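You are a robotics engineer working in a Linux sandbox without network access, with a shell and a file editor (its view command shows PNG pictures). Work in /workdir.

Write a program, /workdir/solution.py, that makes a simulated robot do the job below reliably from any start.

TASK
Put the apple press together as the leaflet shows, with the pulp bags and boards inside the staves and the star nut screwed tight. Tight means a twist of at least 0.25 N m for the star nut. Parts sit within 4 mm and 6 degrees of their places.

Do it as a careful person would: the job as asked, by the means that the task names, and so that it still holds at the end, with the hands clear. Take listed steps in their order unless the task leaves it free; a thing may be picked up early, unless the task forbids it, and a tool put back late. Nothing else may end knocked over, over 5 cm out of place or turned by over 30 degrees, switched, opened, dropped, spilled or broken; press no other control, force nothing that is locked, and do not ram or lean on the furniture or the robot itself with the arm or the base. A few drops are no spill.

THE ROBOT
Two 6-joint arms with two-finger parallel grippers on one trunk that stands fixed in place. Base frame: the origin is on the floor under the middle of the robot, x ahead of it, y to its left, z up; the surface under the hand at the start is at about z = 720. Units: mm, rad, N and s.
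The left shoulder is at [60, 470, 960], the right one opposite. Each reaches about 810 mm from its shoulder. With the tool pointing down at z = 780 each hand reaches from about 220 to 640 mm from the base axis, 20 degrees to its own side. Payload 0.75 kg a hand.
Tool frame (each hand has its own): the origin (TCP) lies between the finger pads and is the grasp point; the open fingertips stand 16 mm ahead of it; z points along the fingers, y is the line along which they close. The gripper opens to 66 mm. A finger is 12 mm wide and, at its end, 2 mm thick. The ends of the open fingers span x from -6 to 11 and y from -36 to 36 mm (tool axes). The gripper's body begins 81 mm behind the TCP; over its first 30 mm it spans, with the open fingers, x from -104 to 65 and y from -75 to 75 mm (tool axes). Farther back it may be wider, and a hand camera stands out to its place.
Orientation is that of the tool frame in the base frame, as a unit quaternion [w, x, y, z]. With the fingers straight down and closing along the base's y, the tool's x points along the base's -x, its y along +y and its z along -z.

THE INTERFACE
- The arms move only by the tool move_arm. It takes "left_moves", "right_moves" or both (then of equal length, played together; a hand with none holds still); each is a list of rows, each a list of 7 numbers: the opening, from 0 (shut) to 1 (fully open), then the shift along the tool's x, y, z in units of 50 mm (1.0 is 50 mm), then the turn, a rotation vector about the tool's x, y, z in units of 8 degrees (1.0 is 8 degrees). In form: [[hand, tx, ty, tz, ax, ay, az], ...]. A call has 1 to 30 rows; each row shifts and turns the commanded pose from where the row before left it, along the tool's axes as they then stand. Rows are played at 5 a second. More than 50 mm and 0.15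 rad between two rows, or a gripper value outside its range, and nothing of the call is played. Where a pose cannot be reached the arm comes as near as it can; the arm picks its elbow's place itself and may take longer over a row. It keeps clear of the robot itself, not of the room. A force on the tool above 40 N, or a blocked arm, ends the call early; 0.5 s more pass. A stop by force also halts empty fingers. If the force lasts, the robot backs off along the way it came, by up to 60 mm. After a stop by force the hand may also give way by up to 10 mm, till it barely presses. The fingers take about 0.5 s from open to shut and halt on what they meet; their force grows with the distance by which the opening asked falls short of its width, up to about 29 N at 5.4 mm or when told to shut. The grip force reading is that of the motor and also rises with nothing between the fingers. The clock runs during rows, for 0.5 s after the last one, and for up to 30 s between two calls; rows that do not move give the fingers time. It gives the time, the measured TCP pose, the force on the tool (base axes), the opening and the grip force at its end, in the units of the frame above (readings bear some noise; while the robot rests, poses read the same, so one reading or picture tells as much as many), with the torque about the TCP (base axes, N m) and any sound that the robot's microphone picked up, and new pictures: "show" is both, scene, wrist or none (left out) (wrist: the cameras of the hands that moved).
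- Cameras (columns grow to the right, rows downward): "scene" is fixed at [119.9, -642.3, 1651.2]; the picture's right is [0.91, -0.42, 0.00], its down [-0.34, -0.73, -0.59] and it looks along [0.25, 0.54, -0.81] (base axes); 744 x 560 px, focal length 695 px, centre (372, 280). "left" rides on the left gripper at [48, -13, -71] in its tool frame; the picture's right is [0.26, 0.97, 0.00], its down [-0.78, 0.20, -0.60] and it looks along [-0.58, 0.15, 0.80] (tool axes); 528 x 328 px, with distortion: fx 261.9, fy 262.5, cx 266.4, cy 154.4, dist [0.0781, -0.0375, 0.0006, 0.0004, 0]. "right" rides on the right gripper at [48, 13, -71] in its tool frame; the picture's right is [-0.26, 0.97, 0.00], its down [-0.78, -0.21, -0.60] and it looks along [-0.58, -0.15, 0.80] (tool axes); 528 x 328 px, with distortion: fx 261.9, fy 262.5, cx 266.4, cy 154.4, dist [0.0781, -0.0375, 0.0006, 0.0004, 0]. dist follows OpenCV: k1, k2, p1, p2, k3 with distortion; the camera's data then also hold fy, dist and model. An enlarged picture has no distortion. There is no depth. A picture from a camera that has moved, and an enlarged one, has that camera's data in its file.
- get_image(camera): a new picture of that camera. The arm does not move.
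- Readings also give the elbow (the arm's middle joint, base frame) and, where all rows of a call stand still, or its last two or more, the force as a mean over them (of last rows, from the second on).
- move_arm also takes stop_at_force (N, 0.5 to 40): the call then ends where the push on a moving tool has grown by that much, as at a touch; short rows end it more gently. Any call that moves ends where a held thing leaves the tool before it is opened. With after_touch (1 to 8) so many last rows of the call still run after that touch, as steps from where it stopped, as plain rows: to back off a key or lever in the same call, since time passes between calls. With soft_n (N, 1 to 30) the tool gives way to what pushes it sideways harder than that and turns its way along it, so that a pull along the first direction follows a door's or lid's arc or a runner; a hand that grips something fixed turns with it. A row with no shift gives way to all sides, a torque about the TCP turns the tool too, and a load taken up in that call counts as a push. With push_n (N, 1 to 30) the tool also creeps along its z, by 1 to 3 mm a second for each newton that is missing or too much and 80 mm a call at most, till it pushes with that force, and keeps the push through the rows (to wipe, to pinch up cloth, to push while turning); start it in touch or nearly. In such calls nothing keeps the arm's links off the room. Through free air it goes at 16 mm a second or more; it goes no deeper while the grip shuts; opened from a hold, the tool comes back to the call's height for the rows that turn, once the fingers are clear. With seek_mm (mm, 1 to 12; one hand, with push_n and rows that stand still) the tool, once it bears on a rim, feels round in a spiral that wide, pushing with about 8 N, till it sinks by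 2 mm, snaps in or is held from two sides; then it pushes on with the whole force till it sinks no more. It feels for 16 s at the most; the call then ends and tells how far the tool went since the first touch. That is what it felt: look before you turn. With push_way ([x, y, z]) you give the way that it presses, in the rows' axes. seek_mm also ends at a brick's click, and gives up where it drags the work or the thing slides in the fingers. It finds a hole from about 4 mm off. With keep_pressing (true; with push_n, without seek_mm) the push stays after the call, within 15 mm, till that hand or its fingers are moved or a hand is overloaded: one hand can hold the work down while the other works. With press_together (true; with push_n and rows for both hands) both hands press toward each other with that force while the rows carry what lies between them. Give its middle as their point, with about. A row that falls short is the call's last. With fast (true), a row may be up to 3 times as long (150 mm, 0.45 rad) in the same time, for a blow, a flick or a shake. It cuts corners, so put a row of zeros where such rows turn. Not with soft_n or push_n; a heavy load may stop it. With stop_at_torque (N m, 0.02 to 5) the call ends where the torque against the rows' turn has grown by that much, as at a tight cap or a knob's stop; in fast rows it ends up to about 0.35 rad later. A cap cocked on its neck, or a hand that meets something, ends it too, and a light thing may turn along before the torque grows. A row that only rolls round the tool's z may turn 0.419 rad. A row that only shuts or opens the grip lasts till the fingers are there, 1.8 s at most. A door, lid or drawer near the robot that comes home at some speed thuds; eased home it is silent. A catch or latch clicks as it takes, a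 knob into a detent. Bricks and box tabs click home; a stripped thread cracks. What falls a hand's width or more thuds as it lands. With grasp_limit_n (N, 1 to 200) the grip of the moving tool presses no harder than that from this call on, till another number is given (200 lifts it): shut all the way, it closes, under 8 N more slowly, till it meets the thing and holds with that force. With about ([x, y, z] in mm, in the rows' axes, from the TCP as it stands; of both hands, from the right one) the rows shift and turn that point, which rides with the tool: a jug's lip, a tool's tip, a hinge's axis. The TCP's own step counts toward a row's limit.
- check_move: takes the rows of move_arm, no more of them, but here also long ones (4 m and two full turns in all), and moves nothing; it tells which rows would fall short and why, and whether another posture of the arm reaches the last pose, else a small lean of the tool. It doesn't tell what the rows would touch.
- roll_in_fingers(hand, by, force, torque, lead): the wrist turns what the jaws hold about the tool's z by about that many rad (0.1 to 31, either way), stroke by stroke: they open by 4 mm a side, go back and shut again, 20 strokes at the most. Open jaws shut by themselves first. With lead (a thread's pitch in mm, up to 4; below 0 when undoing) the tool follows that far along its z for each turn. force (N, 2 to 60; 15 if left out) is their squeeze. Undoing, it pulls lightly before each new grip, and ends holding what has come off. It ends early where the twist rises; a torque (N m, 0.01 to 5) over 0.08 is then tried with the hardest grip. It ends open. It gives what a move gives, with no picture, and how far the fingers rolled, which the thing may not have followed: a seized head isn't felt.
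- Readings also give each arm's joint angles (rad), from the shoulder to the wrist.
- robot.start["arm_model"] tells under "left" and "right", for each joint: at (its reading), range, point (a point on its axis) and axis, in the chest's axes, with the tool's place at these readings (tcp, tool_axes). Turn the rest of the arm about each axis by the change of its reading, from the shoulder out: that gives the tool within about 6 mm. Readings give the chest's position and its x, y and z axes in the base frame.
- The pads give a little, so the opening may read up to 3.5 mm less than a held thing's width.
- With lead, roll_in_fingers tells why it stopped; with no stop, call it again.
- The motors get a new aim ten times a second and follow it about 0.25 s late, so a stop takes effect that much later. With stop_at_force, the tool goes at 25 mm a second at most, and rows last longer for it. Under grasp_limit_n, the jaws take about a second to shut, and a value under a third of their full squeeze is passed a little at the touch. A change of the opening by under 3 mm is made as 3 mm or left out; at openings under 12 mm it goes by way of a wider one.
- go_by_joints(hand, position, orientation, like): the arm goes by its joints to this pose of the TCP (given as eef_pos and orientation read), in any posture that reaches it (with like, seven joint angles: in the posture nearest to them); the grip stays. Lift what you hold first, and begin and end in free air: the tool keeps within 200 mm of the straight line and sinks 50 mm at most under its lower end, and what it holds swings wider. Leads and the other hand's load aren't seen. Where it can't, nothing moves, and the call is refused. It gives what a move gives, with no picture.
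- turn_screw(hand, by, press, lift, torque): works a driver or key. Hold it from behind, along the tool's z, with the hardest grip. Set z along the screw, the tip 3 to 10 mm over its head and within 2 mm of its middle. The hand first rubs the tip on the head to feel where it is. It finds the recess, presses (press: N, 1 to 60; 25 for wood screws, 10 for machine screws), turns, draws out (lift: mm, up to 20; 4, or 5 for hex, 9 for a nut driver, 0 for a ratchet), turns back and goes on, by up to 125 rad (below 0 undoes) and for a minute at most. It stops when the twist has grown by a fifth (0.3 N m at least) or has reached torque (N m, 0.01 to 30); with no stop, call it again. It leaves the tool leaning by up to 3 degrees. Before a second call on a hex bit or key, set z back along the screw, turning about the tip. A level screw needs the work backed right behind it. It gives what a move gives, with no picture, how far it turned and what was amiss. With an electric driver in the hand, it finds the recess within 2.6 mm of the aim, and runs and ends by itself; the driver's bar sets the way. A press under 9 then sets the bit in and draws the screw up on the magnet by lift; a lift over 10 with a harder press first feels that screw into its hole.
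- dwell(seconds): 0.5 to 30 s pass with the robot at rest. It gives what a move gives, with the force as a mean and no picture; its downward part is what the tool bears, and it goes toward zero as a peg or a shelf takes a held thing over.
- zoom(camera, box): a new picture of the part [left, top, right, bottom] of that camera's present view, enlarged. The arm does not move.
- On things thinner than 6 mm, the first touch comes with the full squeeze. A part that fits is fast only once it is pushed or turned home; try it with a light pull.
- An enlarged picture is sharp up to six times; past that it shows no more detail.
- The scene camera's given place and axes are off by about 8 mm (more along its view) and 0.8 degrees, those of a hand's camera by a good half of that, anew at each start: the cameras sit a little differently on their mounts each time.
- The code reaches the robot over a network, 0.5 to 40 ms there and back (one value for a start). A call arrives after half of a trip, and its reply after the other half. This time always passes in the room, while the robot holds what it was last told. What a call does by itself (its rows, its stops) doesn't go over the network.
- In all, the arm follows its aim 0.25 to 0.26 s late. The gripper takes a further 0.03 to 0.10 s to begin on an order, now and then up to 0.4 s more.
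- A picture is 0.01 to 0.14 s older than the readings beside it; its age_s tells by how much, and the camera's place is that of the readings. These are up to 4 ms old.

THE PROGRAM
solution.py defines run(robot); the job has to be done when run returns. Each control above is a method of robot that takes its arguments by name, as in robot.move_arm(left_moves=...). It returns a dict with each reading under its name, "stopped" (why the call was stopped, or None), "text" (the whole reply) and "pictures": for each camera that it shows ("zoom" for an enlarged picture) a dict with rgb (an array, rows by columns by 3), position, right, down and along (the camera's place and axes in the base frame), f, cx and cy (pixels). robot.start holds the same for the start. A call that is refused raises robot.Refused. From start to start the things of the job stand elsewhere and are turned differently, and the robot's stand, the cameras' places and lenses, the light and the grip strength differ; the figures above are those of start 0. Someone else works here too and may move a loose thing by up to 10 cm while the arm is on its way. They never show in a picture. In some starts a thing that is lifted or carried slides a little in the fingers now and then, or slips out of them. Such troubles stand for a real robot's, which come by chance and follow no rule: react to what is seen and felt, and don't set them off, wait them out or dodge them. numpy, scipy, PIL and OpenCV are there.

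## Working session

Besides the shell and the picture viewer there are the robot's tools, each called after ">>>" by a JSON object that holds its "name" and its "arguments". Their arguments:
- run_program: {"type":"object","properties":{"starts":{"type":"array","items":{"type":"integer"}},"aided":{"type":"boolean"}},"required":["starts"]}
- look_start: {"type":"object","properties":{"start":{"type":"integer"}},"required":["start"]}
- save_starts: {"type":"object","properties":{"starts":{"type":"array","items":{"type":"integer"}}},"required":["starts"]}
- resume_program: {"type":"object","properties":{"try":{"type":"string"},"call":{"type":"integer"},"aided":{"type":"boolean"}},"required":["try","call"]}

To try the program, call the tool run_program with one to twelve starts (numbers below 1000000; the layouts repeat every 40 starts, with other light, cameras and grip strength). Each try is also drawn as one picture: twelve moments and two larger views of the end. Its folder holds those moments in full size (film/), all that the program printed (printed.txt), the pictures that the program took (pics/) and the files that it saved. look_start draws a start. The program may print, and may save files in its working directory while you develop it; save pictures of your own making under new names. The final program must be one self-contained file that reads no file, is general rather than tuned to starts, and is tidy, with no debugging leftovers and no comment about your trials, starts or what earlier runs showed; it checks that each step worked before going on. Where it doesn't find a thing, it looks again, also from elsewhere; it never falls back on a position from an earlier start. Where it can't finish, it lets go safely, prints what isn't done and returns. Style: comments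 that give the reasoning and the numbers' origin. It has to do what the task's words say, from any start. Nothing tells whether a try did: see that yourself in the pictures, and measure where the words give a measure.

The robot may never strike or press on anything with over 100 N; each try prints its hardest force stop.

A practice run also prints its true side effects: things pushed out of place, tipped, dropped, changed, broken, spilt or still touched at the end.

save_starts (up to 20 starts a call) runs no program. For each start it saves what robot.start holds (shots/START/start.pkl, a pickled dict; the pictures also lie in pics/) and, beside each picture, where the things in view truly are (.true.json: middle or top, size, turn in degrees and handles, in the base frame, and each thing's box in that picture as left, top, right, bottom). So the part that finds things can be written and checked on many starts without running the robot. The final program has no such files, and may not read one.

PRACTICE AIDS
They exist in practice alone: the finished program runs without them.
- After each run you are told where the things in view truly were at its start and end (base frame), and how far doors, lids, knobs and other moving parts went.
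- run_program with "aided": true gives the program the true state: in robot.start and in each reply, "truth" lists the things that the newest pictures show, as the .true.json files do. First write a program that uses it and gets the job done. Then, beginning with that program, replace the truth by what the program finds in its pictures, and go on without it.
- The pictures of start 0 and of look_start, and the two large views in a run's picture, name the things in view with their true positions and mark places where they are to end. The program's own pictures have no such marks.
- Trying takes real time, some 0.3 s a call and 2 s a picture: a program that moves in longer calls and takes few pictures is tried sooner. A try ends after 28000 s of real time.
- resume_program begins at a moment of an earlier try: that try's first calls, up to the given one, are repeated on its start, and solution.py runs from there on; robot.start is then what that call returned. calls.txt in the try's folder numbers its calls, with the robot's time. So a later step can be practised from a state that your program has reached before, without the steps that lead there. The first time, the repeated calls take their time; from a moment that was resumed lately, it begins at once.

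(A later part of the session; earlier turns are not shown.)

View /workdir/runs/002_start0/z0.png

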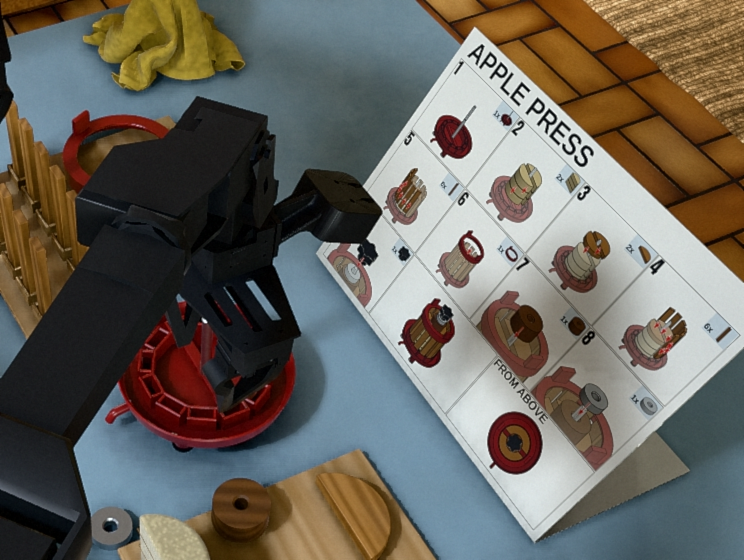

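View /workdir/runs/002_start0/z5.png

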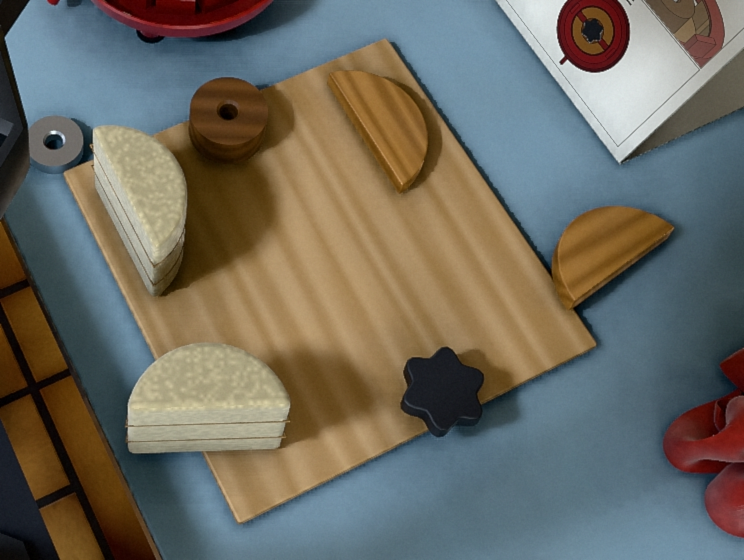

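View /workdir/runs/002_start0/film.png

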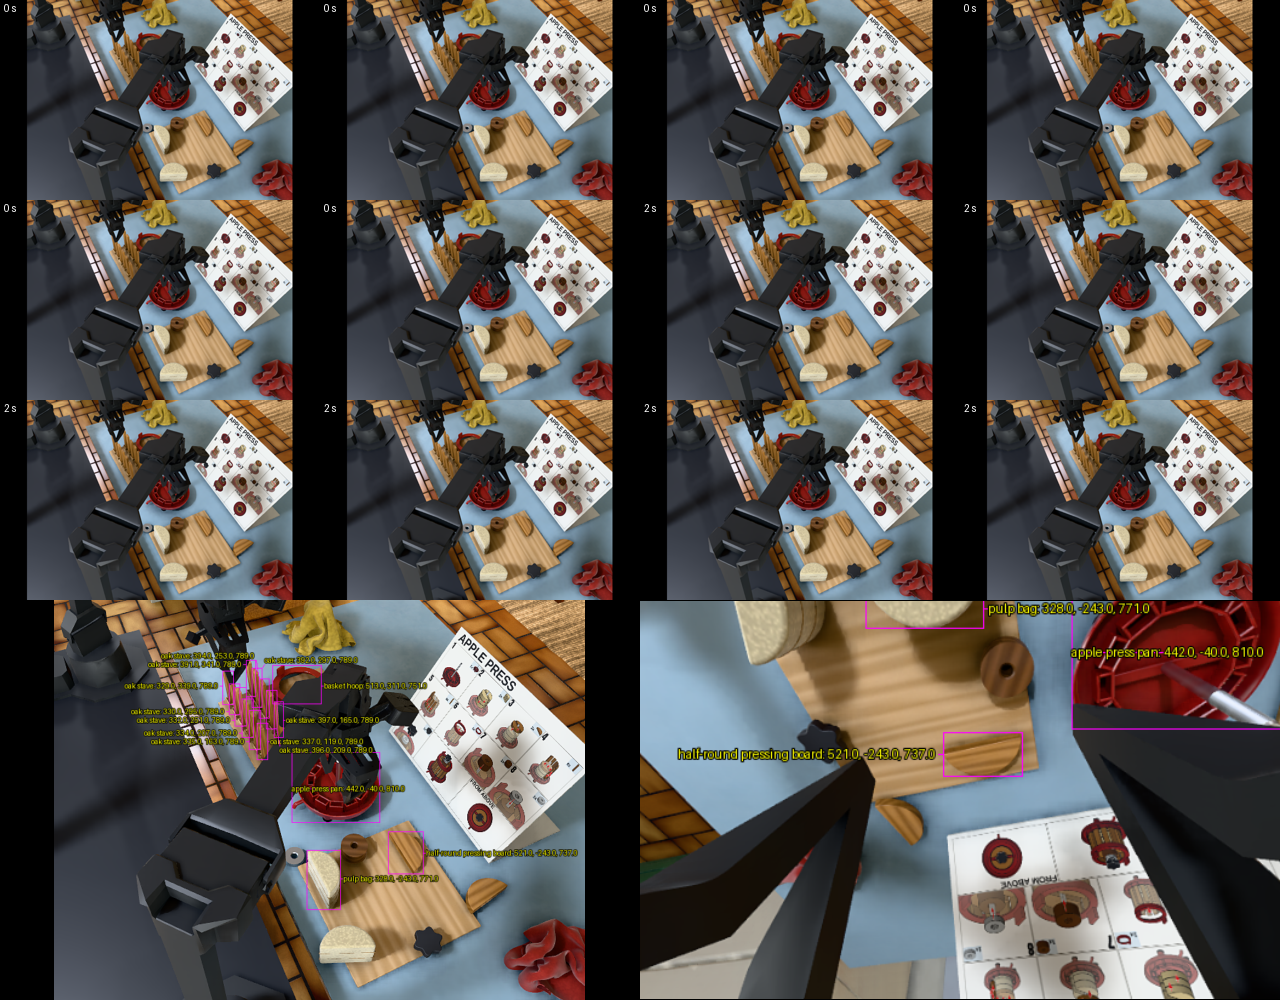

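```bash
cd /workdir && cat > /tmp/m.py <<'EOF'
import pickle, numpy as np, json
from PIL import Image
for g in range(2):
    ims=[]
    for s in range(g*10,g*10+9):
        d=pickle.load(open(f'shots/{s}/start.pkl','rb'))
        ims.append(d['pictures']['scene']['rgb'])
    im=np.vstack([np.hstack(ims[i*3:i*3+3]) for i in range(3)])
    Image.fromarray(im).resize((1860,1400)).save(f'/tmp/mont{g}.png')
for s in range(20):
    d=pickle.load(open(f'shots/{s}/start.pkl','rb'))
    print(s, d['left_eef_pos'], d['right_eef_pos'], d['chest position'], d['pictures']['scene']['position'], d['arm_model']['left']['point'][1], d['arm_model']['right']['point'][1])
    T={}
    for c in ['scene','left','right']:
        for t in json.load(open(f'shots/{s}/pics/000_{c}.true.json'))['things']:
            T[(t['name'],tuple(t['centre']))]=t
    n=0
    for t in T.values():
        if 'stave' in t['name']:
            n+=1
            if n>1: continue
        print('    ',t['name'],t['centre'],t['size'],t['yaw'],t['foot_top_z'])
EOF
python3 /tmp/m.py
```

```text
0 [278.3, 77.3, 1065.2] [358.3, -214.3, 1031.6] [0.0, -0.0, 959.9] [ 119.9 -642.3 1651.2] [60.0, 470.0, 0.0] [60.0, -470.0, 0.0]
     apple press pan [442.0, -40.0, 810.0] [185.0, 207.0, 180.0] -90.0 [720.0, 900.0]
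     oak stave [329.0, 339.0, 789.0] [22.0, 10.0, 120.0] -88.0 [729.0, 849.0]
     basket hoop [513.0, 311.0, 751.0] [145.0, 145.0, 45.0] 115.0 [729.0, 774.0]
     pulp bag [328.0, -243.0, 771.0] [99.0, 41.0, 85.0] -90.0 [729.0, 814.0]
     half-round pressing board [521.0, -243.0, 737.0] [103.0, 44.0, 16.0] -90.0 [729.0, 745.0]
1 [330.3, 122.9, 995.9] [335.5, -108.5, 1017.8] [-0.2, -0.0, 960.1] [ 195.7  713.5 1462. ] [60.0, 470.0, 0.0] [60.0, -470.0, 0.0]
     apple press pan [526.0, 7.0, 810.0] [185.0, 207.0, 180.0] -86.0 [720.0, 900.0]
     oak stave [395.0, 393.0, 789.0] [22.0, 10.0, 120.0] -89.0 [729.0, 849.0]
     basket hoop [568.0, 348.0, 751.0] [145.0, 145.0, 45.0] 94.0 [729.0, 774.0]
     pulp bag [349.0, -199.0, 771.0] [99.0, 41.0, 85.0] -55.0 [729.0, 814.0]
     half-round pressing board [571.0, -193.0, 737.0] [103.0, 44.0, 16.0] -90.0 [729.0, 745.0]
2 [306.9, 176.0, 1109.0] [395.1, -469.5, 1035.1] [-0.0, 0.0, 960.2] [ -72.3 -442.8 1669.5] [60.0, 470.0, 0.0] [60.0, -470.0, 0.0]
     apple press pan [430.0, 71.0, 810.0] [185.0, 207.0, 180.0] -85.0 [720.0, 900.0]
     oak stave [272.0, 440.0, 789.0] [22.0, 10.0, 120.0] -90.0 [729.0, 849.0]
     basket hoop [460.0, 404.0, 751.0] [145.0, 145.0, 45.0] -70.0 [729.0, 774.0]
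     pulp bag [278.0, -143.0, 771.0] [99.0, 41.0, 85.0] -90.0 [729.0, 814.0]
     half-round pressing board [480.0, -191.0, 737.0] [103.0, 44.0, 16.0] 12.0 [729.0, 745.0]
3 [322.0, 144.0, 1036.1] [261.7, -121.9, 1078.9] [-0.1, -0.0, 960.1] [ -60.5 1006.1 1577.2] [60.0, 470.0, 0.0] [60.0, -470.0, 0.0]
     apple press pan [463.0, 28.0, 810.0] [185.0, 207.0, 180.0] -94.0 [720.0, 900.0]
     oak stave [323.0, 394.0, 789.0] [22.0, 10.0, 120.0] -87.0 [729.0, 849.0]
     basket hoop [526.0, 306.0, 751.0] [145.0, 145.0, 45.0] -163.0 [729.0, 774.0]
     pulp bag [326.0, -146.0, 771.0] [99.0, 41.0, 85.0] 52.0 [729.0, 814.0]
     half-round pressing board [443.0, -269.0, 737.0] [103.0, 44.0, 16.0] -162.0 [729.0, 745.0]
4 [352.1, -1.6, 994.8] [350.4, -332.5, 1036.2] [-0.1, -0.1, 960.0] [ -154.  -1177.5  2147. ] [60.0, 470.0, 0.0] [60.0, -470.0, 0.0]
     apple press pan [432.0, -140.0, 810.0] [185.0, 207.0, 180.0] -80.0 [720.0, 900.0]
     oak stave [323.0, 248.0, 789.0] [22.0, 10.0, 120.0] -93.0 [729.0, 849.0]
     basket hoop [498.0, 156.0, 751.0] [145.0, 145.0, 45.0] 98.0 [729.0, 774.0]
     pulp bag [328.0, -345.0, 771.0] [99.0, 41.0, 85.0] -90.0 [729.0, 814.0]
     half-round pressing board [500.0, -326.0, 737.0] [103.0, 44.0, 16.0] -69.0 [729.0, 745.0]
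5 [347.8, 59.2, 1015.7] [395.6, -469.0, 1035.3] [0.0, -0.0, 959.8] [-212.6  502.3 1417.4] [60.0, 470.0, 0.0] [60.0, -470.0, 0.0]
     apple press pan [316.0, -97.0, 810.0] [185.0, 207.0, 180.0] -88.0 [720.0, 900.0]
     oak stave [227.0, 286.0, 789.0] [22.0, 10.0, 120.0] -92.0 [729.0, 849.0]
     basket hoop [452.0, 237.0, 751.0] [145.0, 145.0, 45.0] -172.0 [729.0, 774.0]
     pulp bag [229.0, -237.0, 771.0] [99.0, 41.0, 85.0] -173.0 [729.0, 814.0]
     half-round pressing board [421.0, -293.0, 737.0] [103.0, 44.0, 16.0] -90.0 [729.0, 745.0]
6 [299.7, 741.5, 1020.2] [324.3, -139.8, 997.4] [0.0, 0.1, 960.2] [ 357.5 -690.5 1580.4] [60.0, 470.0, 0.0] [60.0, -470.0, 0.0]
     apple press pan [535.0, 58.0, 810.0] [185.0, 207.0, 180.0] 108.0 [720.0, 900.0]
     oak stave [472.0, 447.0, 789.0] [22.0, 10.0, 120.0] -85.0 [729.0, 849.0]
     basket hoop [642.0, 325.0, 751.0] [145.0, 145.0, 45.0] -174.0 [729.0, 774.0]
     pulp bag [475.0, -147.0, 771.0] [99.0, 41.0, 85.0] -92.0 [729.0, 814.0]
     half-round pressing board [675.0, -139.0, 737.0] [103.0, 44.0, 16.0] 85.0 [729.0, 745.0]
7 [301.1, 186.2, 1080.9] [326.1, -134.6, 1049.6] [0.0, 0.1, 960.0] [  137.4 -1093.5  1664. ] [60.0, 470.0, 0.0] [60.0, -470.0, 0.0]
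     apple press pan [475.0, 73.0, 810.0] [185.0, 207.0, 180.0] -85.0 [720.0, 900.0]
     oak stave [372.0, 440.0, 789.0] [22.0, 10.0, 120.0] -90.0 [729.0, 849.0]
     basket hoop [555.0, 407.0, 751.0] [145.0, 145.0, 45.0] 18.0 [729.0, 774.0]
     pulp bag [351.0, -83.0, 771.0] [99.0, 41.0, 85.0] 0.0 [729.0, 814.0]
     half-round pressing board [574.0, -142.0, 737.0] [103.0, 44.0, 16.0] -87.0 [729.0, 745.0]
     pulp bag [367.0, -427.0, 741.0] [99.0, 41.0, 85.0] 18.0 [720.0, 761.0]
8 [335.6, 107.7, 996.4] [393.6, -267.0, 1042.2] [0.1, 0.0, 960.2] [ 379.8 -637.4 1707.4] [60.0, 470.0, 0.0] [60.0, -470.0, 0.0]
     apple press pan [430.0, -51.0, 810.0] [185.0, 207.0, 180.0] -1.0 [720.0, 900.0]
     oak stave [374.0, 338.0, 789.0] [22.0, 10.0, 120.0] -90.0 [729.0, 849.0]
     basket hoop [580.0, 247.0, 751.0] [145.0, 145.0, 45.0] 167.0 [729.0, 774.0]
     pulp bag [355.0, -226.0, 771.0] [99.0, 41.0, 85.0] 33.0 [729.0, 814.0]
     half-round pressing board [578.0, -248.0, 737.0] [103.0, 44.0, 16.0] -92.0 [729.0, 745.0]
9 [341.3, 240.6, 1083.3] [352.1, -12.3, 994.2] [-0.0, 0.3, 959.8] [-617.3 1666.6 2104.6] [60.0, 470.0, 0.0] [60.0, -470.0, 0.0]
     apple press pan [447.0, 114.0, 810.0] [185.0, 207.0, 180.0] -83.0 [720.0, 900.0]
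     oak stave [313.0, 486.0, 789.0] [22.0, 10.0, 120.0] -89.0 [729.0, 849.0]
     basket hoop [495.0, 467.0, 751.0] [145.0, 145.0, 45.0] 165.0 [729.0, 774.0]
     pulp bag [328.0, -93.0, 771.0] [99.0, 41.0, 85.0] -90.0 [729.0, 814.0]
     half-round pressing board [530.0, -144.0, 737.0] [103.0, 44.0, 16.0] -75.0 [729.0, 745.0]
10 [276.3, 82.7, 1062.7] [312.9, -164.1, 1110.5] [-0.1, -0.0, 960.1] [ 206.3  677.7 1431.5] [60.0, 470.0, 0.0] [60.0, -470.0, 0.0]
     apple press pan [423.0, -38.0, 810.0] [185.0, 207.0, 180.0] -97.0 [720.0, 900.0]
     oak stave [272.0, 340.0, 789.0] [22.0, 10.0, 120.0] -90.0 [729.0, 849.0]
     basket hoop [486.0, 225.0, 751.0] [145.0, 145.0, 45.0] 110.0 [729.0, 774.0]
     pulp bag [261.0, -277.0, 771.0] [99.0, 41.0, 85.0] 117.0 [729.0, 814.0]
     half-round pressing board [459.0, -226.0, 737.0] [103.0, 44.0, 16.0] -100.0 [729.0, 745.0]
11 [285.8, -34.2, 994.4] [335.2, -475.6, 1070.3] [0.0, -0.2, 959.8] [ 107.5 -989.5 1391.1] [60.0, 470.0, 0.0] [60.0, -470.0, 0.0]
     apple press pan [381.0, -191.0, 810.0] [185.0, 207.0, 180.0] -91.0 [720.0, 900.0]
     oak stave [281.0, 196.0, 789.0] [22.0, 10.0, 120.0] -90.0 [729.0, 849.0]
     basket hoop [468.0, 49.0, 751.0] [145.0, 145.0, 45.0] 106.0 [729.0, 774.0]
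     pulp bag [284.0, -397.0, 771.0] [99.0, 41.0, 85.0] -91.0 [729.0, 814.0]
     half-round pressing board [475.0, -427.0, 737.0] [103.0, 44.0, 16.0] -94.0 [729.0, 745.0]
12 [352.3, 6.1, 994.3] [362.6, -304.8, 1020.1] [0.0, 0.1, 959.9] [-312.2 -969.9 2260.5] [60.0, 470.0, 0.0] [60.0, -470.0, 0.0]
     apple press pan [479.0, -162.0, 810.0] [185.0, 207.0, 180.0] -88.0 [720.0, 900.0]
     oak stave [361.0, 245.0, 789.0] [22.0, 10.0, 120.0] -88.0 [729.0, 849.0]
     basket hoop [552.0, 85.0, 751.0] [145.0, 145.0, 45.0] 84.0 [729.0, 774.0]
     pulp bag [363.0, -345.0, 771.0] [99.0, 41.0, 85.0] -145.0 [729.0, 814.0]
     half-round pressing board [578.0, -350.0, 737.0] [103.0, 44.0, 16.0] -91.0 [729.0, 745.0]
13 [287.1, -17.9, 994.2] [376.1, -456.2, 1115.7] [0.1, -0.0, 960.0] [ -407.9 -1254.9  2057.1] [60.0, 470.0, 0.0] [60.0, -470.0, 0.0]
     apple press pan [347.0, -142.0, 810.0] [185.0, 207.0, 180.0] -97.0 [720.0, 900.0]
     oak stave [272.0, 240.0, 789.0] [22.0, 10.0, 120.0] -90.0 [729.0, 849.0]
     basket hoop [477.0, 176.0, 751.0] [145.0, 145.0, 45.0] 79.0 [729.0, 774.0]
     pulp bag [264.0, -398.0, 771.0] [99.0, 41.0, 85.0] -96.0 [729.0, 814.0]
     half-round pressing board [461.0, -321.0, 737.0] [103.0, 44.0, 16.0] 123.0 [729.0, 745.0]
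14 [321.6, 145.1, 997.2] [268.0, -106.0, 1076.4] [-0.0, -0.1, 959.9] [  144.4 -1077.3  1727.8] [60.0, 470.0, 0.0] [60.0, -470.0, 0.0]
     apple press pan [462.0, 2.0, 810.0] [185.0, 207.0, 180.0] 81.0 [720.0, 900.0]
     oak stave [331.0, 399.0, 789.0] [22.0, 10.0, 120.0] -93.0 [729.0, 849.0]
     basket hoop [502.0, 216.0, 751.0] [145.0, 145.0, 45.0] -78.0 [729.0, 774.0]
     pulp bag [317.0, -210.0, 771.0] [99.0, 41.0, 85.0] -33.0 [729.0, 814.0]
     half-round pressing board [527.0, -198.0, 737.0] [103.0, 44.0, 16.0] -35.0 [729.0, 745.0]
15 [335.0, 110.2, 1021.2] [354.2, -221.6, 1048.9] [-0.1, 0.0, 960.1] [ 171.2  682.  1973.9] [60.0, 470.0, 0.0] [60.0, -470.0, 0.0]
     apple press pan [376.0, -32.0, 810.0] [185.0, 207.0, 180.0] -95.0 [720.0, 900.0]
     oak stave [255.0, 337.0, 789.0] [22.0, 10.0, 120.0] -87.0 [729.0, 849.0]
     basket hoop [437.0, 292.0, 751.0] [145.0, 145.0, 45.0] -160.0 [729.0, 774.0]
     pulp bag [264.0, -113.0, 742.0] [99.0, 41.0, 85.0] -4.0 [707.0, 777.0]
     half-round pressing board [454.0, -219.0, 737.0] [103.0, 44.0, 16.0] -171.0 [729.0, 745.0]
16 [279.0, 74.4, 1071.8] [287.4, -205.2, 1111.4] [-0.1, -0.1, 960.0] [ 105.6 -793.9 1533.6] [60.0, 470.0, 0.0] [60.0, -470.0, 0.0]
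     apple press pan [422.0, -31.0, 810.0] [185.0, 207.0, 180.0] -100.0 [720.0, 900.0]
     oak stave [277.0, 342.0, 789.0] [22.0, 10.0, 120.0] -90.0 [729.0, 849.0]
     basket hoop [487.0, 186.0, 751.0] [145.0, 145.0, 45.0] 109.0 [729.0, 774.0]
     pulp bag [255.0, -231.0, 771.0] [99.0, 41.0, 85.0] -98.0 [729.0, 814.0]
     half-round pressing board [466.0, -305.0, 737.0] [103.0, 44.0, 16.0] 179.0 [729.0, 745.0]
17 [311.0, 166.6, 1081.1] [341.0, -87.6, 1024.7] [-0.1, 0.0, 959.9] [-298.5 -522.1 1947.2] [60.0, 470.0, 0.0] [60.0, -470.0, 0.0]
     apple press pan [376.0, 80.0, 810.0] [185.0, 207.0, 180.0] -94.0 [720.0, 900.0]
     oak stave [288.0, 452.0, 789.0] [22.0, 10.0, 120.0] -92.0 [729.0, 849.0]
     basket hoop [496.0, 393.0, 751.0] [145.0, 145.0, 45.0] 109.0 [729.0, 774.0]
     pulp bag [256.0, -89.0, 771.0] [99.0, 41.0, 85.0] 6.0 [729.0, 814.0]
     half-round pressing board [460.0, -103.0, 737.0] [103.0, 44.0, 16.0] 73.0 [729.0, 745.0]
18 [281.8, 60.9, 1050.5] [324.5, -139.2, 1041.3] [-0.2, -0.1, 960.1] [-334.3  794.2 2166. ] [60.0, 470.0, 0.0] [60.0, -470.0, 0.0]
     apple press pan [535.0, -36.0, 810.0] [185.0, 207.0, 180.0] -85.0 [720.0, 900.0]
     oak stave [436.0, 348.0, 789.0] [22.0, 10.0, 120.0] -87.0 [729.0, 849.0]
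     basket hoop [617.0, 304.0, 751.0] [145.0, 145.0, 45.0] -65.0 [729.0, 774.0]
     pulp bag [423.0, -216.0, 771.0] [99.0, 41.0, 85.0] 50.0 [729.0, 814.0]
     half-round pressing board [617.0, -239.0, 737.0] [103.0, 44.0, 16.0] -87.0 [729.0, 745.0]
19 [281.5, 62.8, 1059.8] [355.1, -317.1, 1064.4] [0.0, 0.0, 960.0] [  97.9  627.9 1906.5] [60.0, 470.0, 0.0] [60.0, -470.0, 0.0]
     apple press pan [463.0, -92.0, 810.0] [185.0, 207.0, 180.0] -89.0 [720.0, 900.0]
     oak stave [346.0, 287.0, 789.0] [22.0, 10.0, 120.0] -89.0 [729.0, 849.0]
     basket hoop [505.0, 181.0, 751.0] [145.0, 145.0, 45.0] 1.0 [729.0, 774.0]
     pulp bag [309.0, -335.0, 771.0] [99.0, 41.0, 85.0] 0.0 [729.0, 814.0]
     half-round pressing board [521.0, -293.0, 737.0] [103.0, 44.0, 16.0] -90.0 [729.0, 745.0]
```

View /tmp/mont0.png

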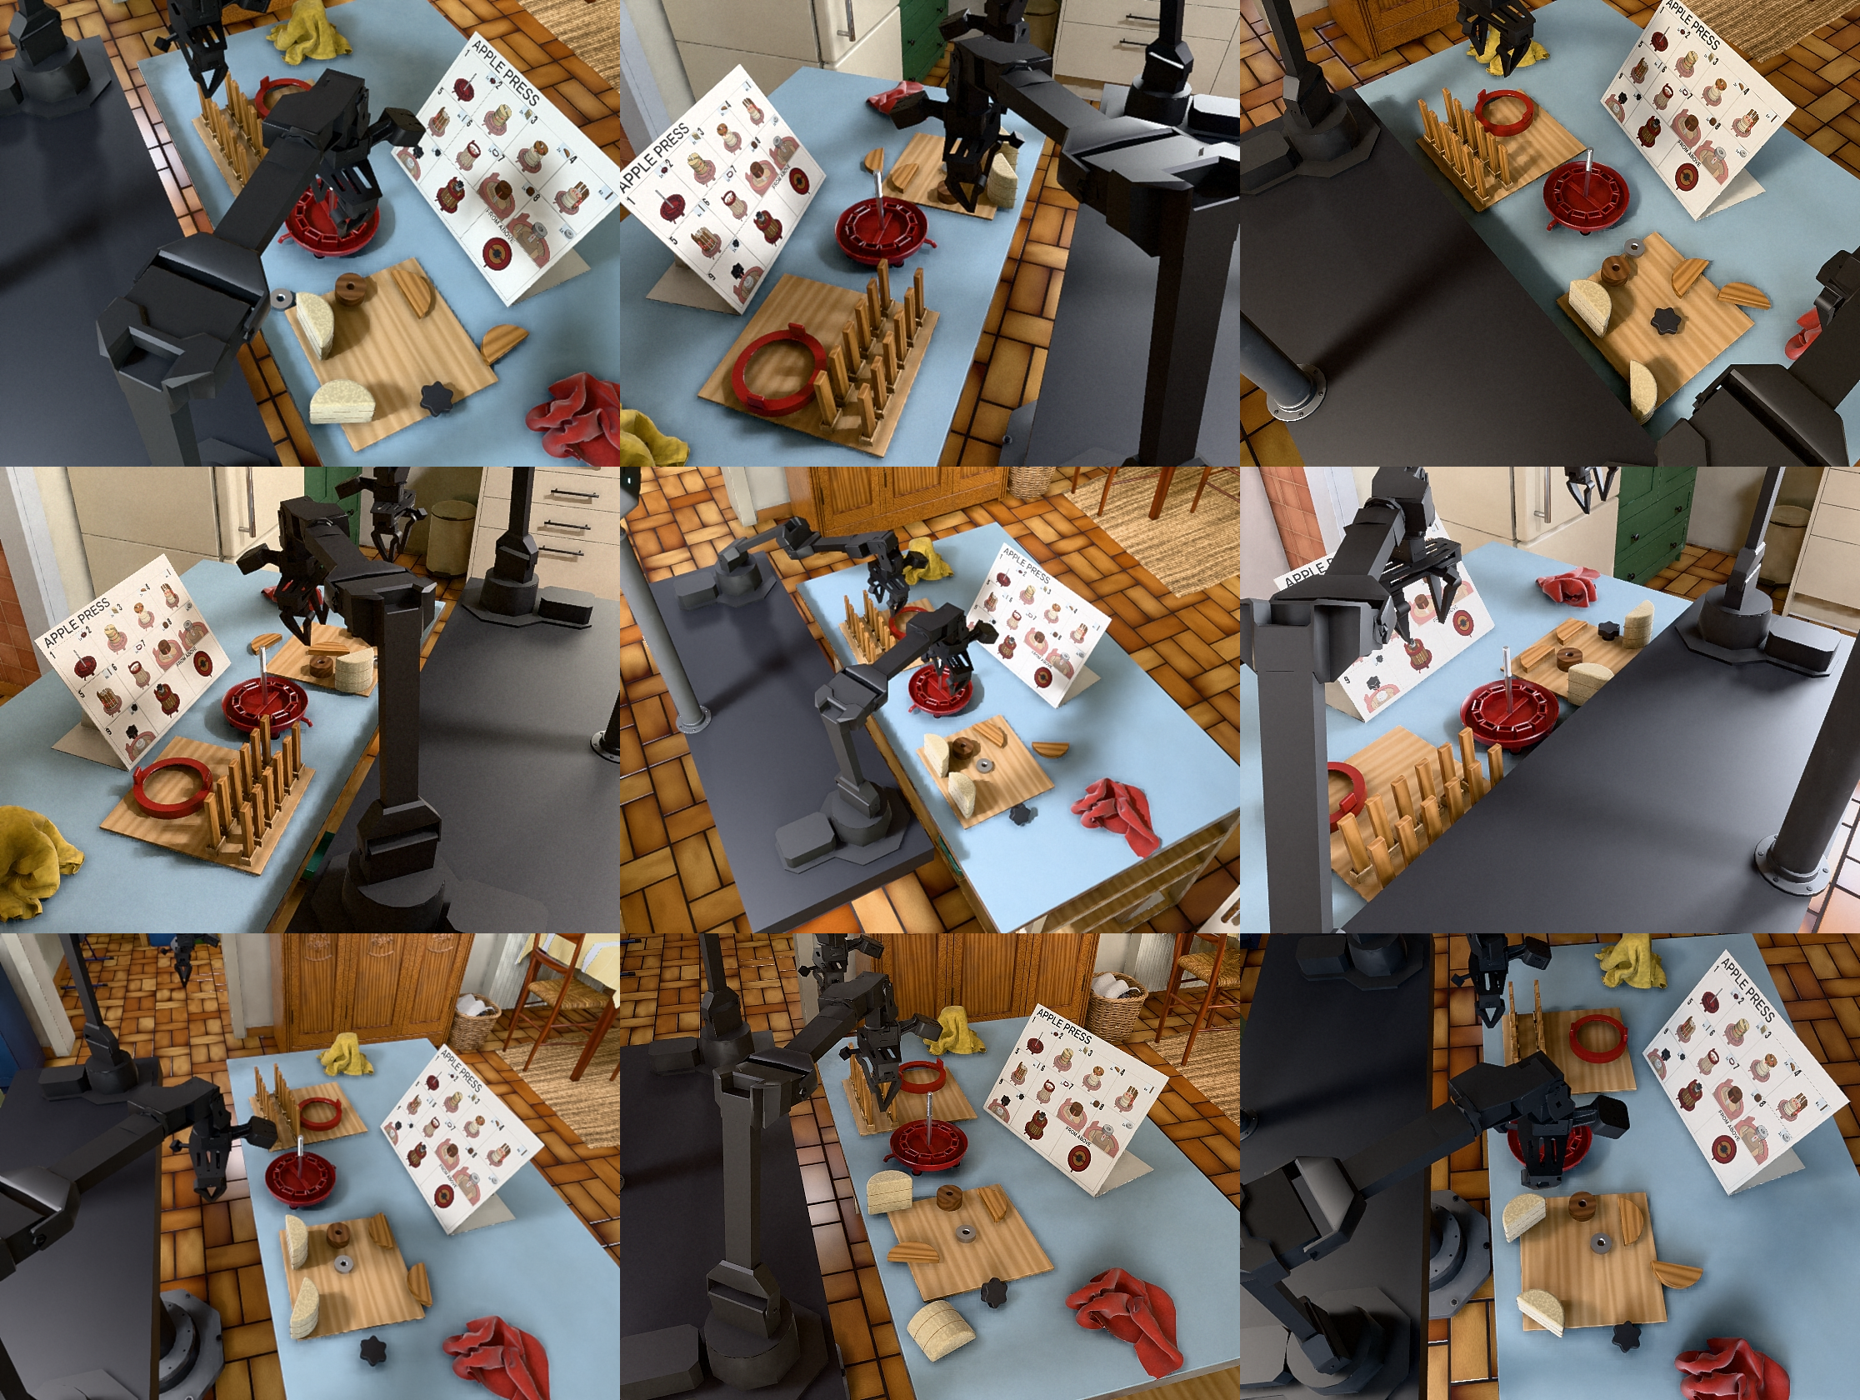

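View /tmp/mont1.png

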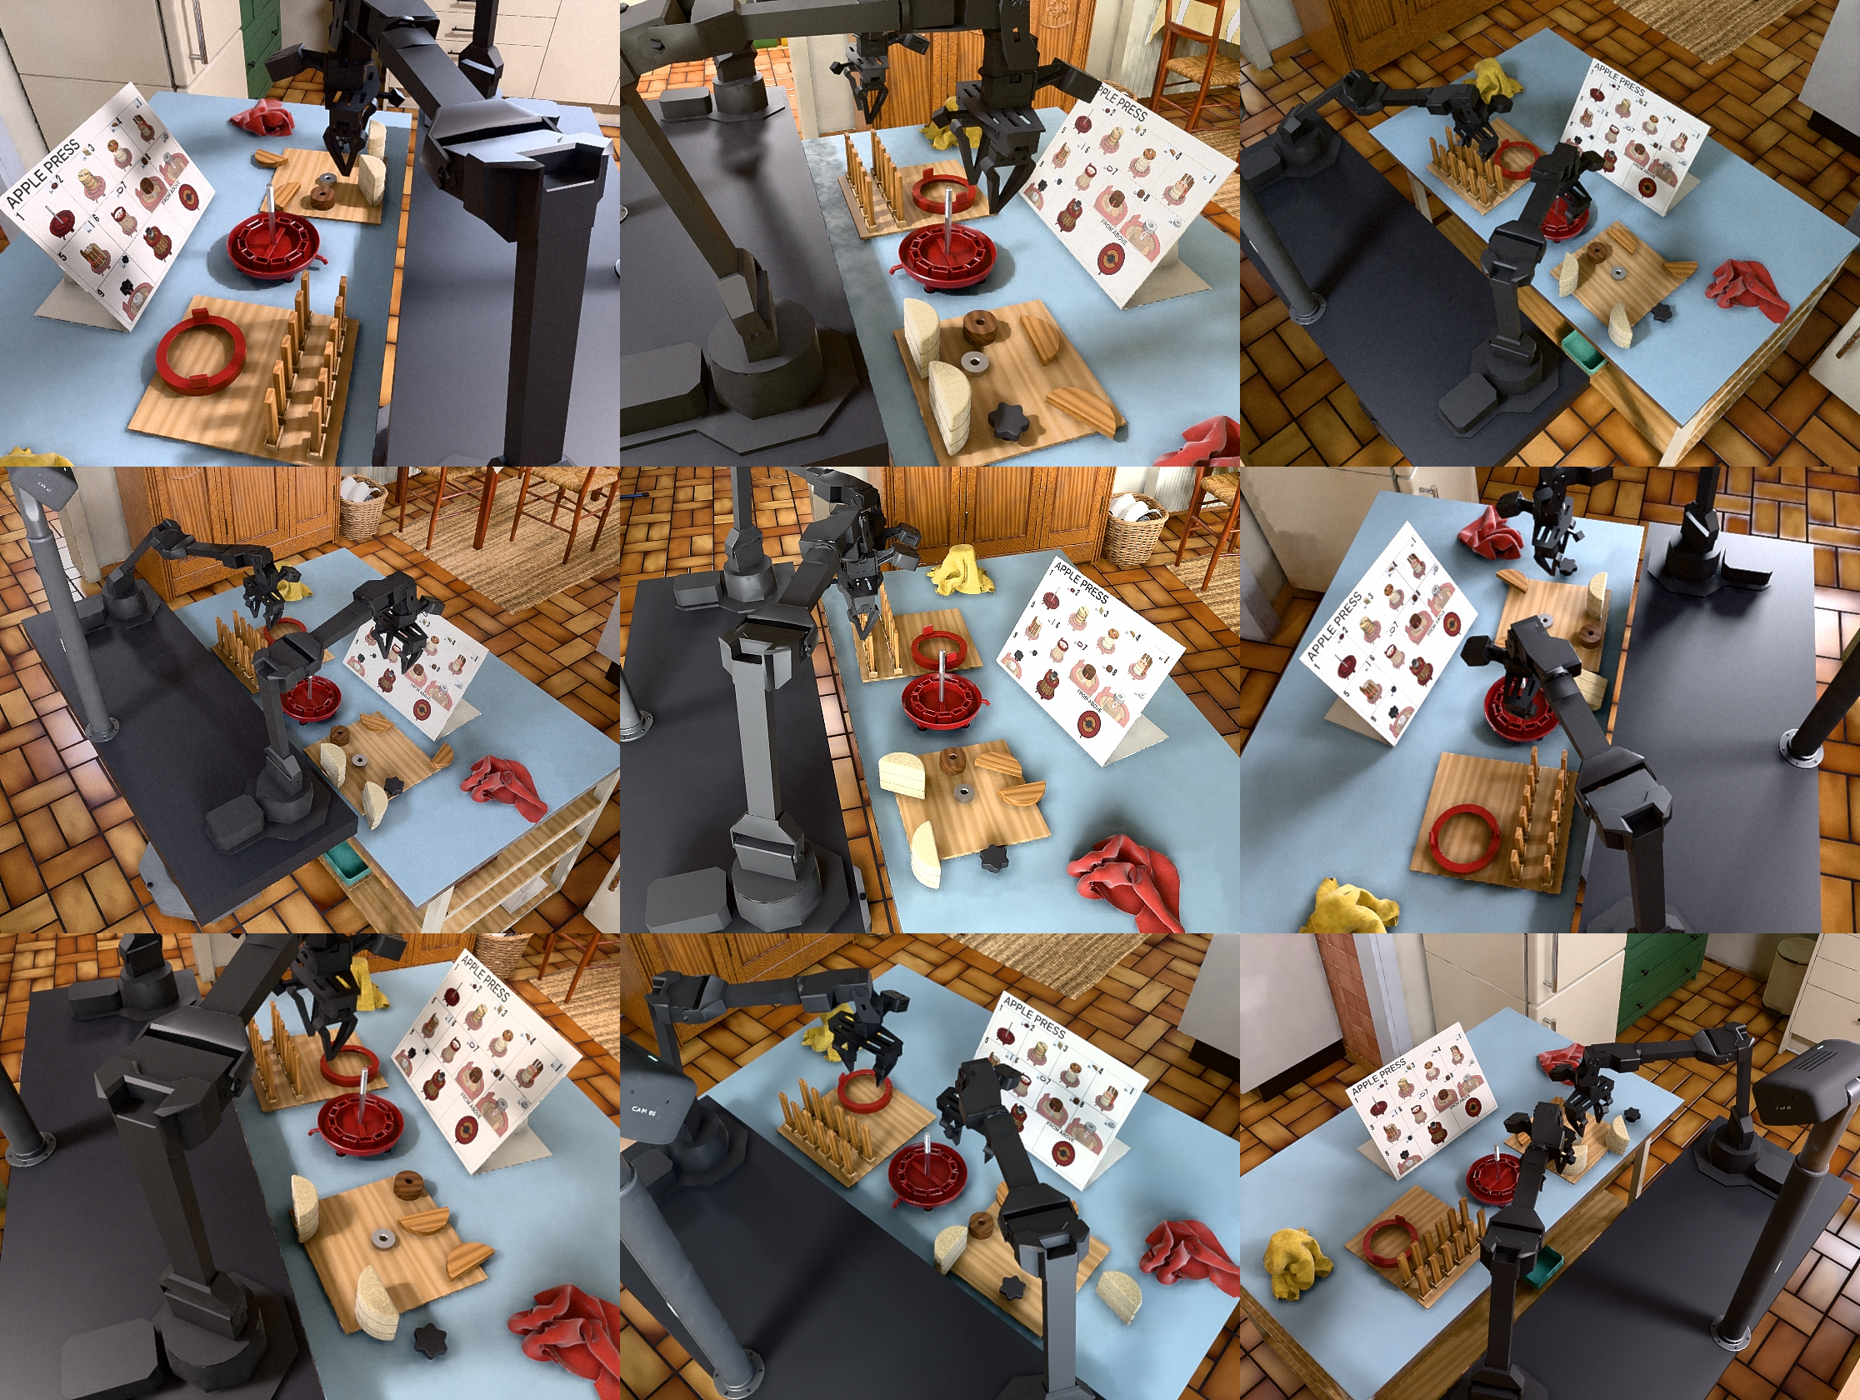

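```bash
cd /workdir && cat > solution.py <<'EOF'
import numpy as np
from PIL import Image
def run(robot):
    boxes=[[0,80,280,380],[60,110,190,210],[0,170,130,290],[120,130,250,240],[40,220,180,360],[140,180,280,300],[250,190,400,330],[90,290,400,560]]
    for i,b in enumerate(boxes):
        r=robot.zoom(camera='scene',box=b)
        Image.fromarray(r['pictures']['zoom']['rgb']).save('z%d.png'%i)
EOF
```

```text
(no output)
```

>>> {"name": "run_program", "arguments": {"starts": [1]}}

```text
start 1: the program ran to its end; ended at 2 s after 8 calls; force stops 0; side effects: none; picture: runs/003_start1/film.png
truly, at the start (base frame, mm): apple press pan middle [526.0, 7.0, 810.0], turned -86.0 degrees; oak stave middle [395.0, 393.0, 789.0], turned -89.0 degrees; oak stave middle [396.0, 349.0, 789.0], turned -89.0 degrees; oak stave middle [396.0, 305.0, 789.0], turned -89.0 degrees; oak stave middle [397.0, 261.0, 789.0], turned -89.0 degrees; oak stave middle [398.0, 217.0, 789.0], turned -89.0 degrees; oak stave middle [398.0, 173.0, 789.0], turned -89.0 degrees; oak stave middle [457.0, 394.0, 789.0], turned -89.0 degrees; oak stave middle [458.0, 350.0, 789.0], turned -89.0 degrees; oak stave middle [458.0, 306.0, 789.0], turned -89.0 degrees; oak stave middle [459.0, 262.0, 789.0], turned -89.0 degrees; oak stave middle [460.0, 218.0, 789.0], turned -89.0 degrees; oak stave middle [460.0, 174.0, 789.0], turned -89.0 degrees; basket hoop middle [568.0, 348.0, 751.0], turned 94.0 degrees; pulp bag middle [349.0, -199.0, 771.0], turned -55.0 degrees; half-round pressing board middle [571.0, -193.0, 737.0], turned -90.0 degrees
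truly, at the end (base frame, mm): apple press pan middle [526.0, 7.0, 810.0], turned -86.0 degrees; oak stave middle [395.0, 393.0, 789.0], turned -89.0 degrees; oak stave middle [396.0, 349.0, 789.0], turned -89.0 degrees; oak stave middle [396.0, 305.0, 789.0], turned -89.0 degrees; oak stave middle [397.0, 261.0, 789.0], turned -89.0 degrees; oak stave middle [398.0, 217.0, 789.0], turned -89.0 degrees; oak stave middle [398.0, 173.0, 789.0], turned -89.0 degrees; oak stave middle [457.0, 394.0, 789.0], turned -89.0 degrees; oak stave middle [458.0, 350.0, 789.0], turned -89.0 degrees; oak stave middle [458.0, 306.0, 789.0], turned -89.0 degrees; oak stave middle [459.0, 262.0, 789.0], turned -89.0 degrees; oak stave middle [460.0, 218.0, 789.0], turned -89.0 degrees; oak stave middle [460.0, 174.0, 789.0], turned -89.0 degrees; basket hoop middle [568.0, 348.0, 751.0], turned 94.0 degrees; pulp bag middle [349.0, -199.0, 771.0], turned -55.0 degrees; half-round pressing board middle [571.0, -193.0, 737.0], turned -90.0 degrees
```

```bash
mkdir -p /workdir/dev && cd /workdir && cat > dev/lib0.py <<'EOF'
import numpy as np, pickle
from PIL import Image
from scipy.spatial.transform import Rotation as Rot
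np.set_printoptions(precision=2,suppress=True,linewidth=200)
def q2R(q): return Rot.from_quat([q[1],q[2],q[3],q[0]]).as_matrix()
def Rz(a): return Rot.from_rotvec([0,0,np.radians(a)]).as_matrix()
def Ry(a): return Rot.from_rotvec([0,np.radians(a),0]).as_matrix()
def Rx(a): return Rot.from_rotvec([np.radians(a),0,0]).as_matrix()
DOWN=np.diag([-1.,1,-1])
class Arm:
    def __init__(s,robot,side):
        s.r=robot; s.side=side; s.last=robot.start; s.grip=1.0
        s.cp=s.p.copy(); s.cR=s.R.copy()
    @property
    def p(s): return np.array(s.last[s.side+'_eef_pos'],float)
    @property
    def R(s): return q2R(s.last[s.side+'_orientation'])
    def rows(s,p,R,step=40,ang=0.13,n=None):
        d=np.array(p,float)-s.cp; rv=Rot.from_matrix(s.cR.T@R).as_rotvec()
        if n is None: n=int(max(1,np.ceil(np.linalg.norm(d)/step),np.ceil(np.linalg.norm(rv)/ang)))
        rows=[]
        for i in range(n):
            rows.append([s.grip,*(s.cR.T@d/n/50),*(rv/n/np.radians(8))])
            s.cR=s.cR@Rot.from_rotvec(rv/n).as_matrix()
        s.cp=np.array(p,float)
        return [[float(x) for x in r] for r in rows]
    def go(s,p,R=None,step=40,**kw):
        if R is None: R=s.cR.copy()
        rows=s.rows(p,R,step)
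        while rows:
            s.last=s.r.move_arm(**{s.side+'_moves':rows[:30]},**kw); rows=rows[30:]
        print(s.side,'cmd',s.cp,'err',s.p-s.cp,'rot',np.degrees(Rot.from_matrix(s.R@s.cR.T).as_rotvec()),'F',s.last[s.side+'_wrist_force'],'stopped',s.last['stopped'],'t',s.last['t'])
        return s.last
    def pic(s,name,box=None):
        r=s.r.zoom(camera=s.side,box=box) if box else s.r.get_image(camera=s.side)
        p=list(r['pictures'].values())[0]
        Image.fromarray(p['rgb']).save(name+'.png'); pickle.dump(r,open(name+'.pkl','wb'))
        return r
EOF
cat dev/lib0.py > solution.py; cat >> solution.py <<'EOF'
def run(robot):
    L=Arm(robot,'left'); Rr=Arm(robot,'right')
    r=Rr.go([380,-450,1050],DOWN); print(r['text'])
    L.go([520,30,1080],Rz(-12)@Ry(-25)@DOWN)
    L.pic('a0')
    L.pic('a1',[130,0,400,170])
    L.go([500,30,1150],Rz(-12)@Ry(-5)@DOWN)
    L.pic('b0')
    L.go([560,30,980],Rz(-12)@Ry(-35)@DOWN)
    L.pic('c0')
    L.go([500,30,1050],DOWN)
    L.go([460,20,950],Ry(15)@DOWN)
    L.pic('d0')
    L.pic('d1',[130,0,400,170])
    L.go([460,20,950]);L.go([460,20,950]);L.go([460,20,950])
    r=L.pic('d2',[0,0,528,328]); print(r.keys(), {k:v for k,v in r['pictures']['zoom'].items() if k!='rgb'},r['pictures']['zoom']['rgb'].shape)
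EOF
```

```text
(no output)
```

>>> {"name": "run_program", "arguments": {"starts": [1], "aided": true}}

```text
start 1: the program ran to its end; ended at 12 s after 16 calls; force stops 0; side effects: none; picture: runs/004_start1/film.png
truly, at the start (base frame, mm): apple press pan middle [526.0, 7.0, 810.0], turned -86.0 degrees; oak stave middle [395.0, 393.0, 789.0], turned -89.0 degrees; oak stave middle [396.0, 349.0, 789.0], turned -89.0 degrees; oak stave middle [396.0, 305.0, 789.0], turned -89.0 degrees; oak stave middle [397.0, 261.0, 789.0], turned -89.0 degrees; oak stave middle [398.0, 217.0, 789.0], turned -89.0 degrees; oak stave middle [398.0, 173.0, 789.0], turned -89.0 degrees; oak stave middle [457.0, 394.0, 789.0], turned -89.0 degrees; oak stave middle [458.0, 350.0, 789.0], turned -89.0 degrees; oak stave middle [458.0, 306.0, 789.0], turned -89.0 degrees; oak stave middle [459.0, 262.0, 789.0], turned -89.0 degrees; oak stave middle [460.0, 218.0, 789.0], turned -89.0 degrees; oak stave middle [460.0, 174.0, 789.0], turned -89.0 degrees; basket hoop middle [568.0, 348.0, 751.0], turned 94.0 degrees; pulp bag middle [349.0, -199.0, 771.0], turned -55.0 degrees; half-round pressing board middle [571.0, -193.0, 737.0], turned -90.0 degrees
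truly, at the end (base frame, mm): apple press pan middle [526.0, 7.0, 810.0], turned -86.0 degrees; oak stave middle [395.0, 393.0, 789.0], turned -89.0 degrees; oak stave middle [396.0, 349.0, 789.0], turned -89.0 degrees; oak stave middle [396.0, 305.0, 789.0], turned -89.0 degrees; oak stave middle [397.0, 261.0, 789.0], turned -89.0 degrees; oak stave middle [398.0, 217.0, 789.0], turned -89.0 degrees; oak stave middle [398.0, 173.0, 789.0], turned -89.0 degrees; oak stave middle [457.0, 394.0, 789.0], turned -89.0 degrees; oak stave middle [458.0, 350.0, 789.0], turned -89.0 degrees; oak stave middle [458.0, 306.0, 789.0], turned -89.0 degrees; oak stave middle [459.0, 262.0, 789.0], turned -89.0 degrees; oak stave middle [460.0, 218.0, 789.0], turned -89.0 degrees; oak stave middle [460.0, 174.0, 789.0], turned -89.0 degrees; basket hoop middle [568.0, 348.0, 751.0], turned 94.0 degrees; pulp bag middle [349.0, -199.0, 771.0], turned -55.0 degrees; half-round pressing board middle [571.0, -193.0, 737.0], turned -90.0 degrees
right cmd [ 380. -450. 1050.] err [-1.   0.7 -5.9] rot [ 0.69  0.57 -0.23] F [2.3, 0.2, -0.3] stopped None t 2.4
t: 2.4
left_eef_pos: [330.4, 123.0, 995.9]
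left_orientation: [-0.006, 0.002, 1.0, 0.007]
left_wrist_force: [0.4, -0.6, 0.3]
left_wrist_torque: [-0.04, 0.01, 0.02]
left_width: 65.9
left_finger_force: 0.0
left_joint angles: [0.908, 0.3, 0.0, 1.382, 0.002, 1.477, 0.904]
left_elbow: [148.9, 355.1, 1229.0]
right_eef_pos: [379.0, -449.3, 1044.1]
right_orientation: [-0.005, 0.002, 1.0, 0.006]
right_wrist_force: [2.3, 0.2, -0.3]
right_wrist_torque: [-0.01, -0.14, 0.0]
right_width: 65.9
right_finger_force: 0.0
right_joint angles: [0.058, -0.122, 0.0, 1.765, 0.012, 1.51, 0.059]
right_elbow: [82.1, -469.0, 1265.0]
right joints allow a turn about the tool's z of: [2.967, -2.967]
chest position: [-0.2, -0.0, 960.1]
chest axes: [[1.0, 0.0, 0.0], [0.0, 1.0, 0.0], [0.0, 0.0, 1.0]]
left cmd [ 520.   30. 1080.] err [-53.7  24.6 -22.9] rot [0.59 7.07 3.13] F [-5.8, 5.7, -3.3] stopped None t 4.0
left cmd [ 500.   30. 1150.] err [-33.5  24.6 -92.7] rot [ -3.02 -12.6    3.25] F [-5.4, 6.0, -2.7] stopped None t 4.9
left cmd [560.  30. 980.] err [  6.9  22.4 -69.1] rot [ -3.54 -12.86   3.54] F [0.6, 0.1, 2.1] stopped None t 6.7
left cmd [ 500.   30. 1050.] err [-10.5  20.  -89.7] rot [ -2.41 -12.98   3.22] F [-8.2, 8.6, -2.3] stopped None t 8.3
left cmd [460.  20. 950.] err [ 13.1  13.7 -94.4] rot [ -2.6  -13.16   3.12] F [-5.4, 4.1, 0.3] stopped None t 9.5
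left cmd [460.  20. 950.] err [ 12.7  13.  -94.9] rot [ -2.72 -13.04   3.14] F [-4.8, 5.1, 2.1] stopped None t 10.4
left cmd [460.  20. 950.] err [ 12.8  13.  -94.9] rot [ -2.72 -13.04   3.14] F [-3.8, 3.8, 0.4] stopped None t 11.2
left cmd [460.  20. 950.] err [ 12.8  13.  -94.9] rot [ -2.72 -13.04   3.14] F [-4.8, 4.7, 0.6] stopped None t 11.9
dict_keys(['stopped', 'text', '1.03 times; it has an f, cx and cy of its own', 'truth', 'pictures']) {'position': array([428.6,  20.9, 928.4]), 'right': array([-0.3 ,  0.95, -0.04]), 'down': array([0.78, 0.27, 0.56]), 'along': array([ 0.54,  0.14, -0.83]), 'f': 269.2, 'cx': 266.8, 'cy': 155.0, 'age_s': 0.047} (328, 528, 3)
```

```bash
cd /workdir && cat > dev/mont.py <<'EOF'
import sys
from PIL import Image, ImageDraw
def mont(files,out,cols=2,scale=1.0):
    ims=[Image.open(f).convert('RGB') for f in files]
    w=int(max(i.width for i in ims)*scale); h=int(max(i.height for i in ims)*scale)
    rows=(len(ims)+cols-1)//cols
    M=Image.new('RGB',(w*cols,h*rows))
    for k,(i,f) in enumerate(zip(ims,files)):
        i=i.resize((int(i.width*scale),int(i.height*scale)),Image.LANCZOS)
        ImageDraw.Draw(i).text((3,3),f.split('/')[-1],fill=(0,255,0))
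        M.paste(i,((k%cols)*w,(k//cols)*h))
    M.save(out)
if __name__=='__main__':
    mont(sys.argv[3:],'/tmp/v.png',int(sys.argv[1]),float(sys.argv[2]))
EOF
cd runs/004_start1; python3 ../../dev/mont.py 2 1.5 a0.png a1.png b0.png c0.png d0.png d1.png
```

```text
(no output)
```

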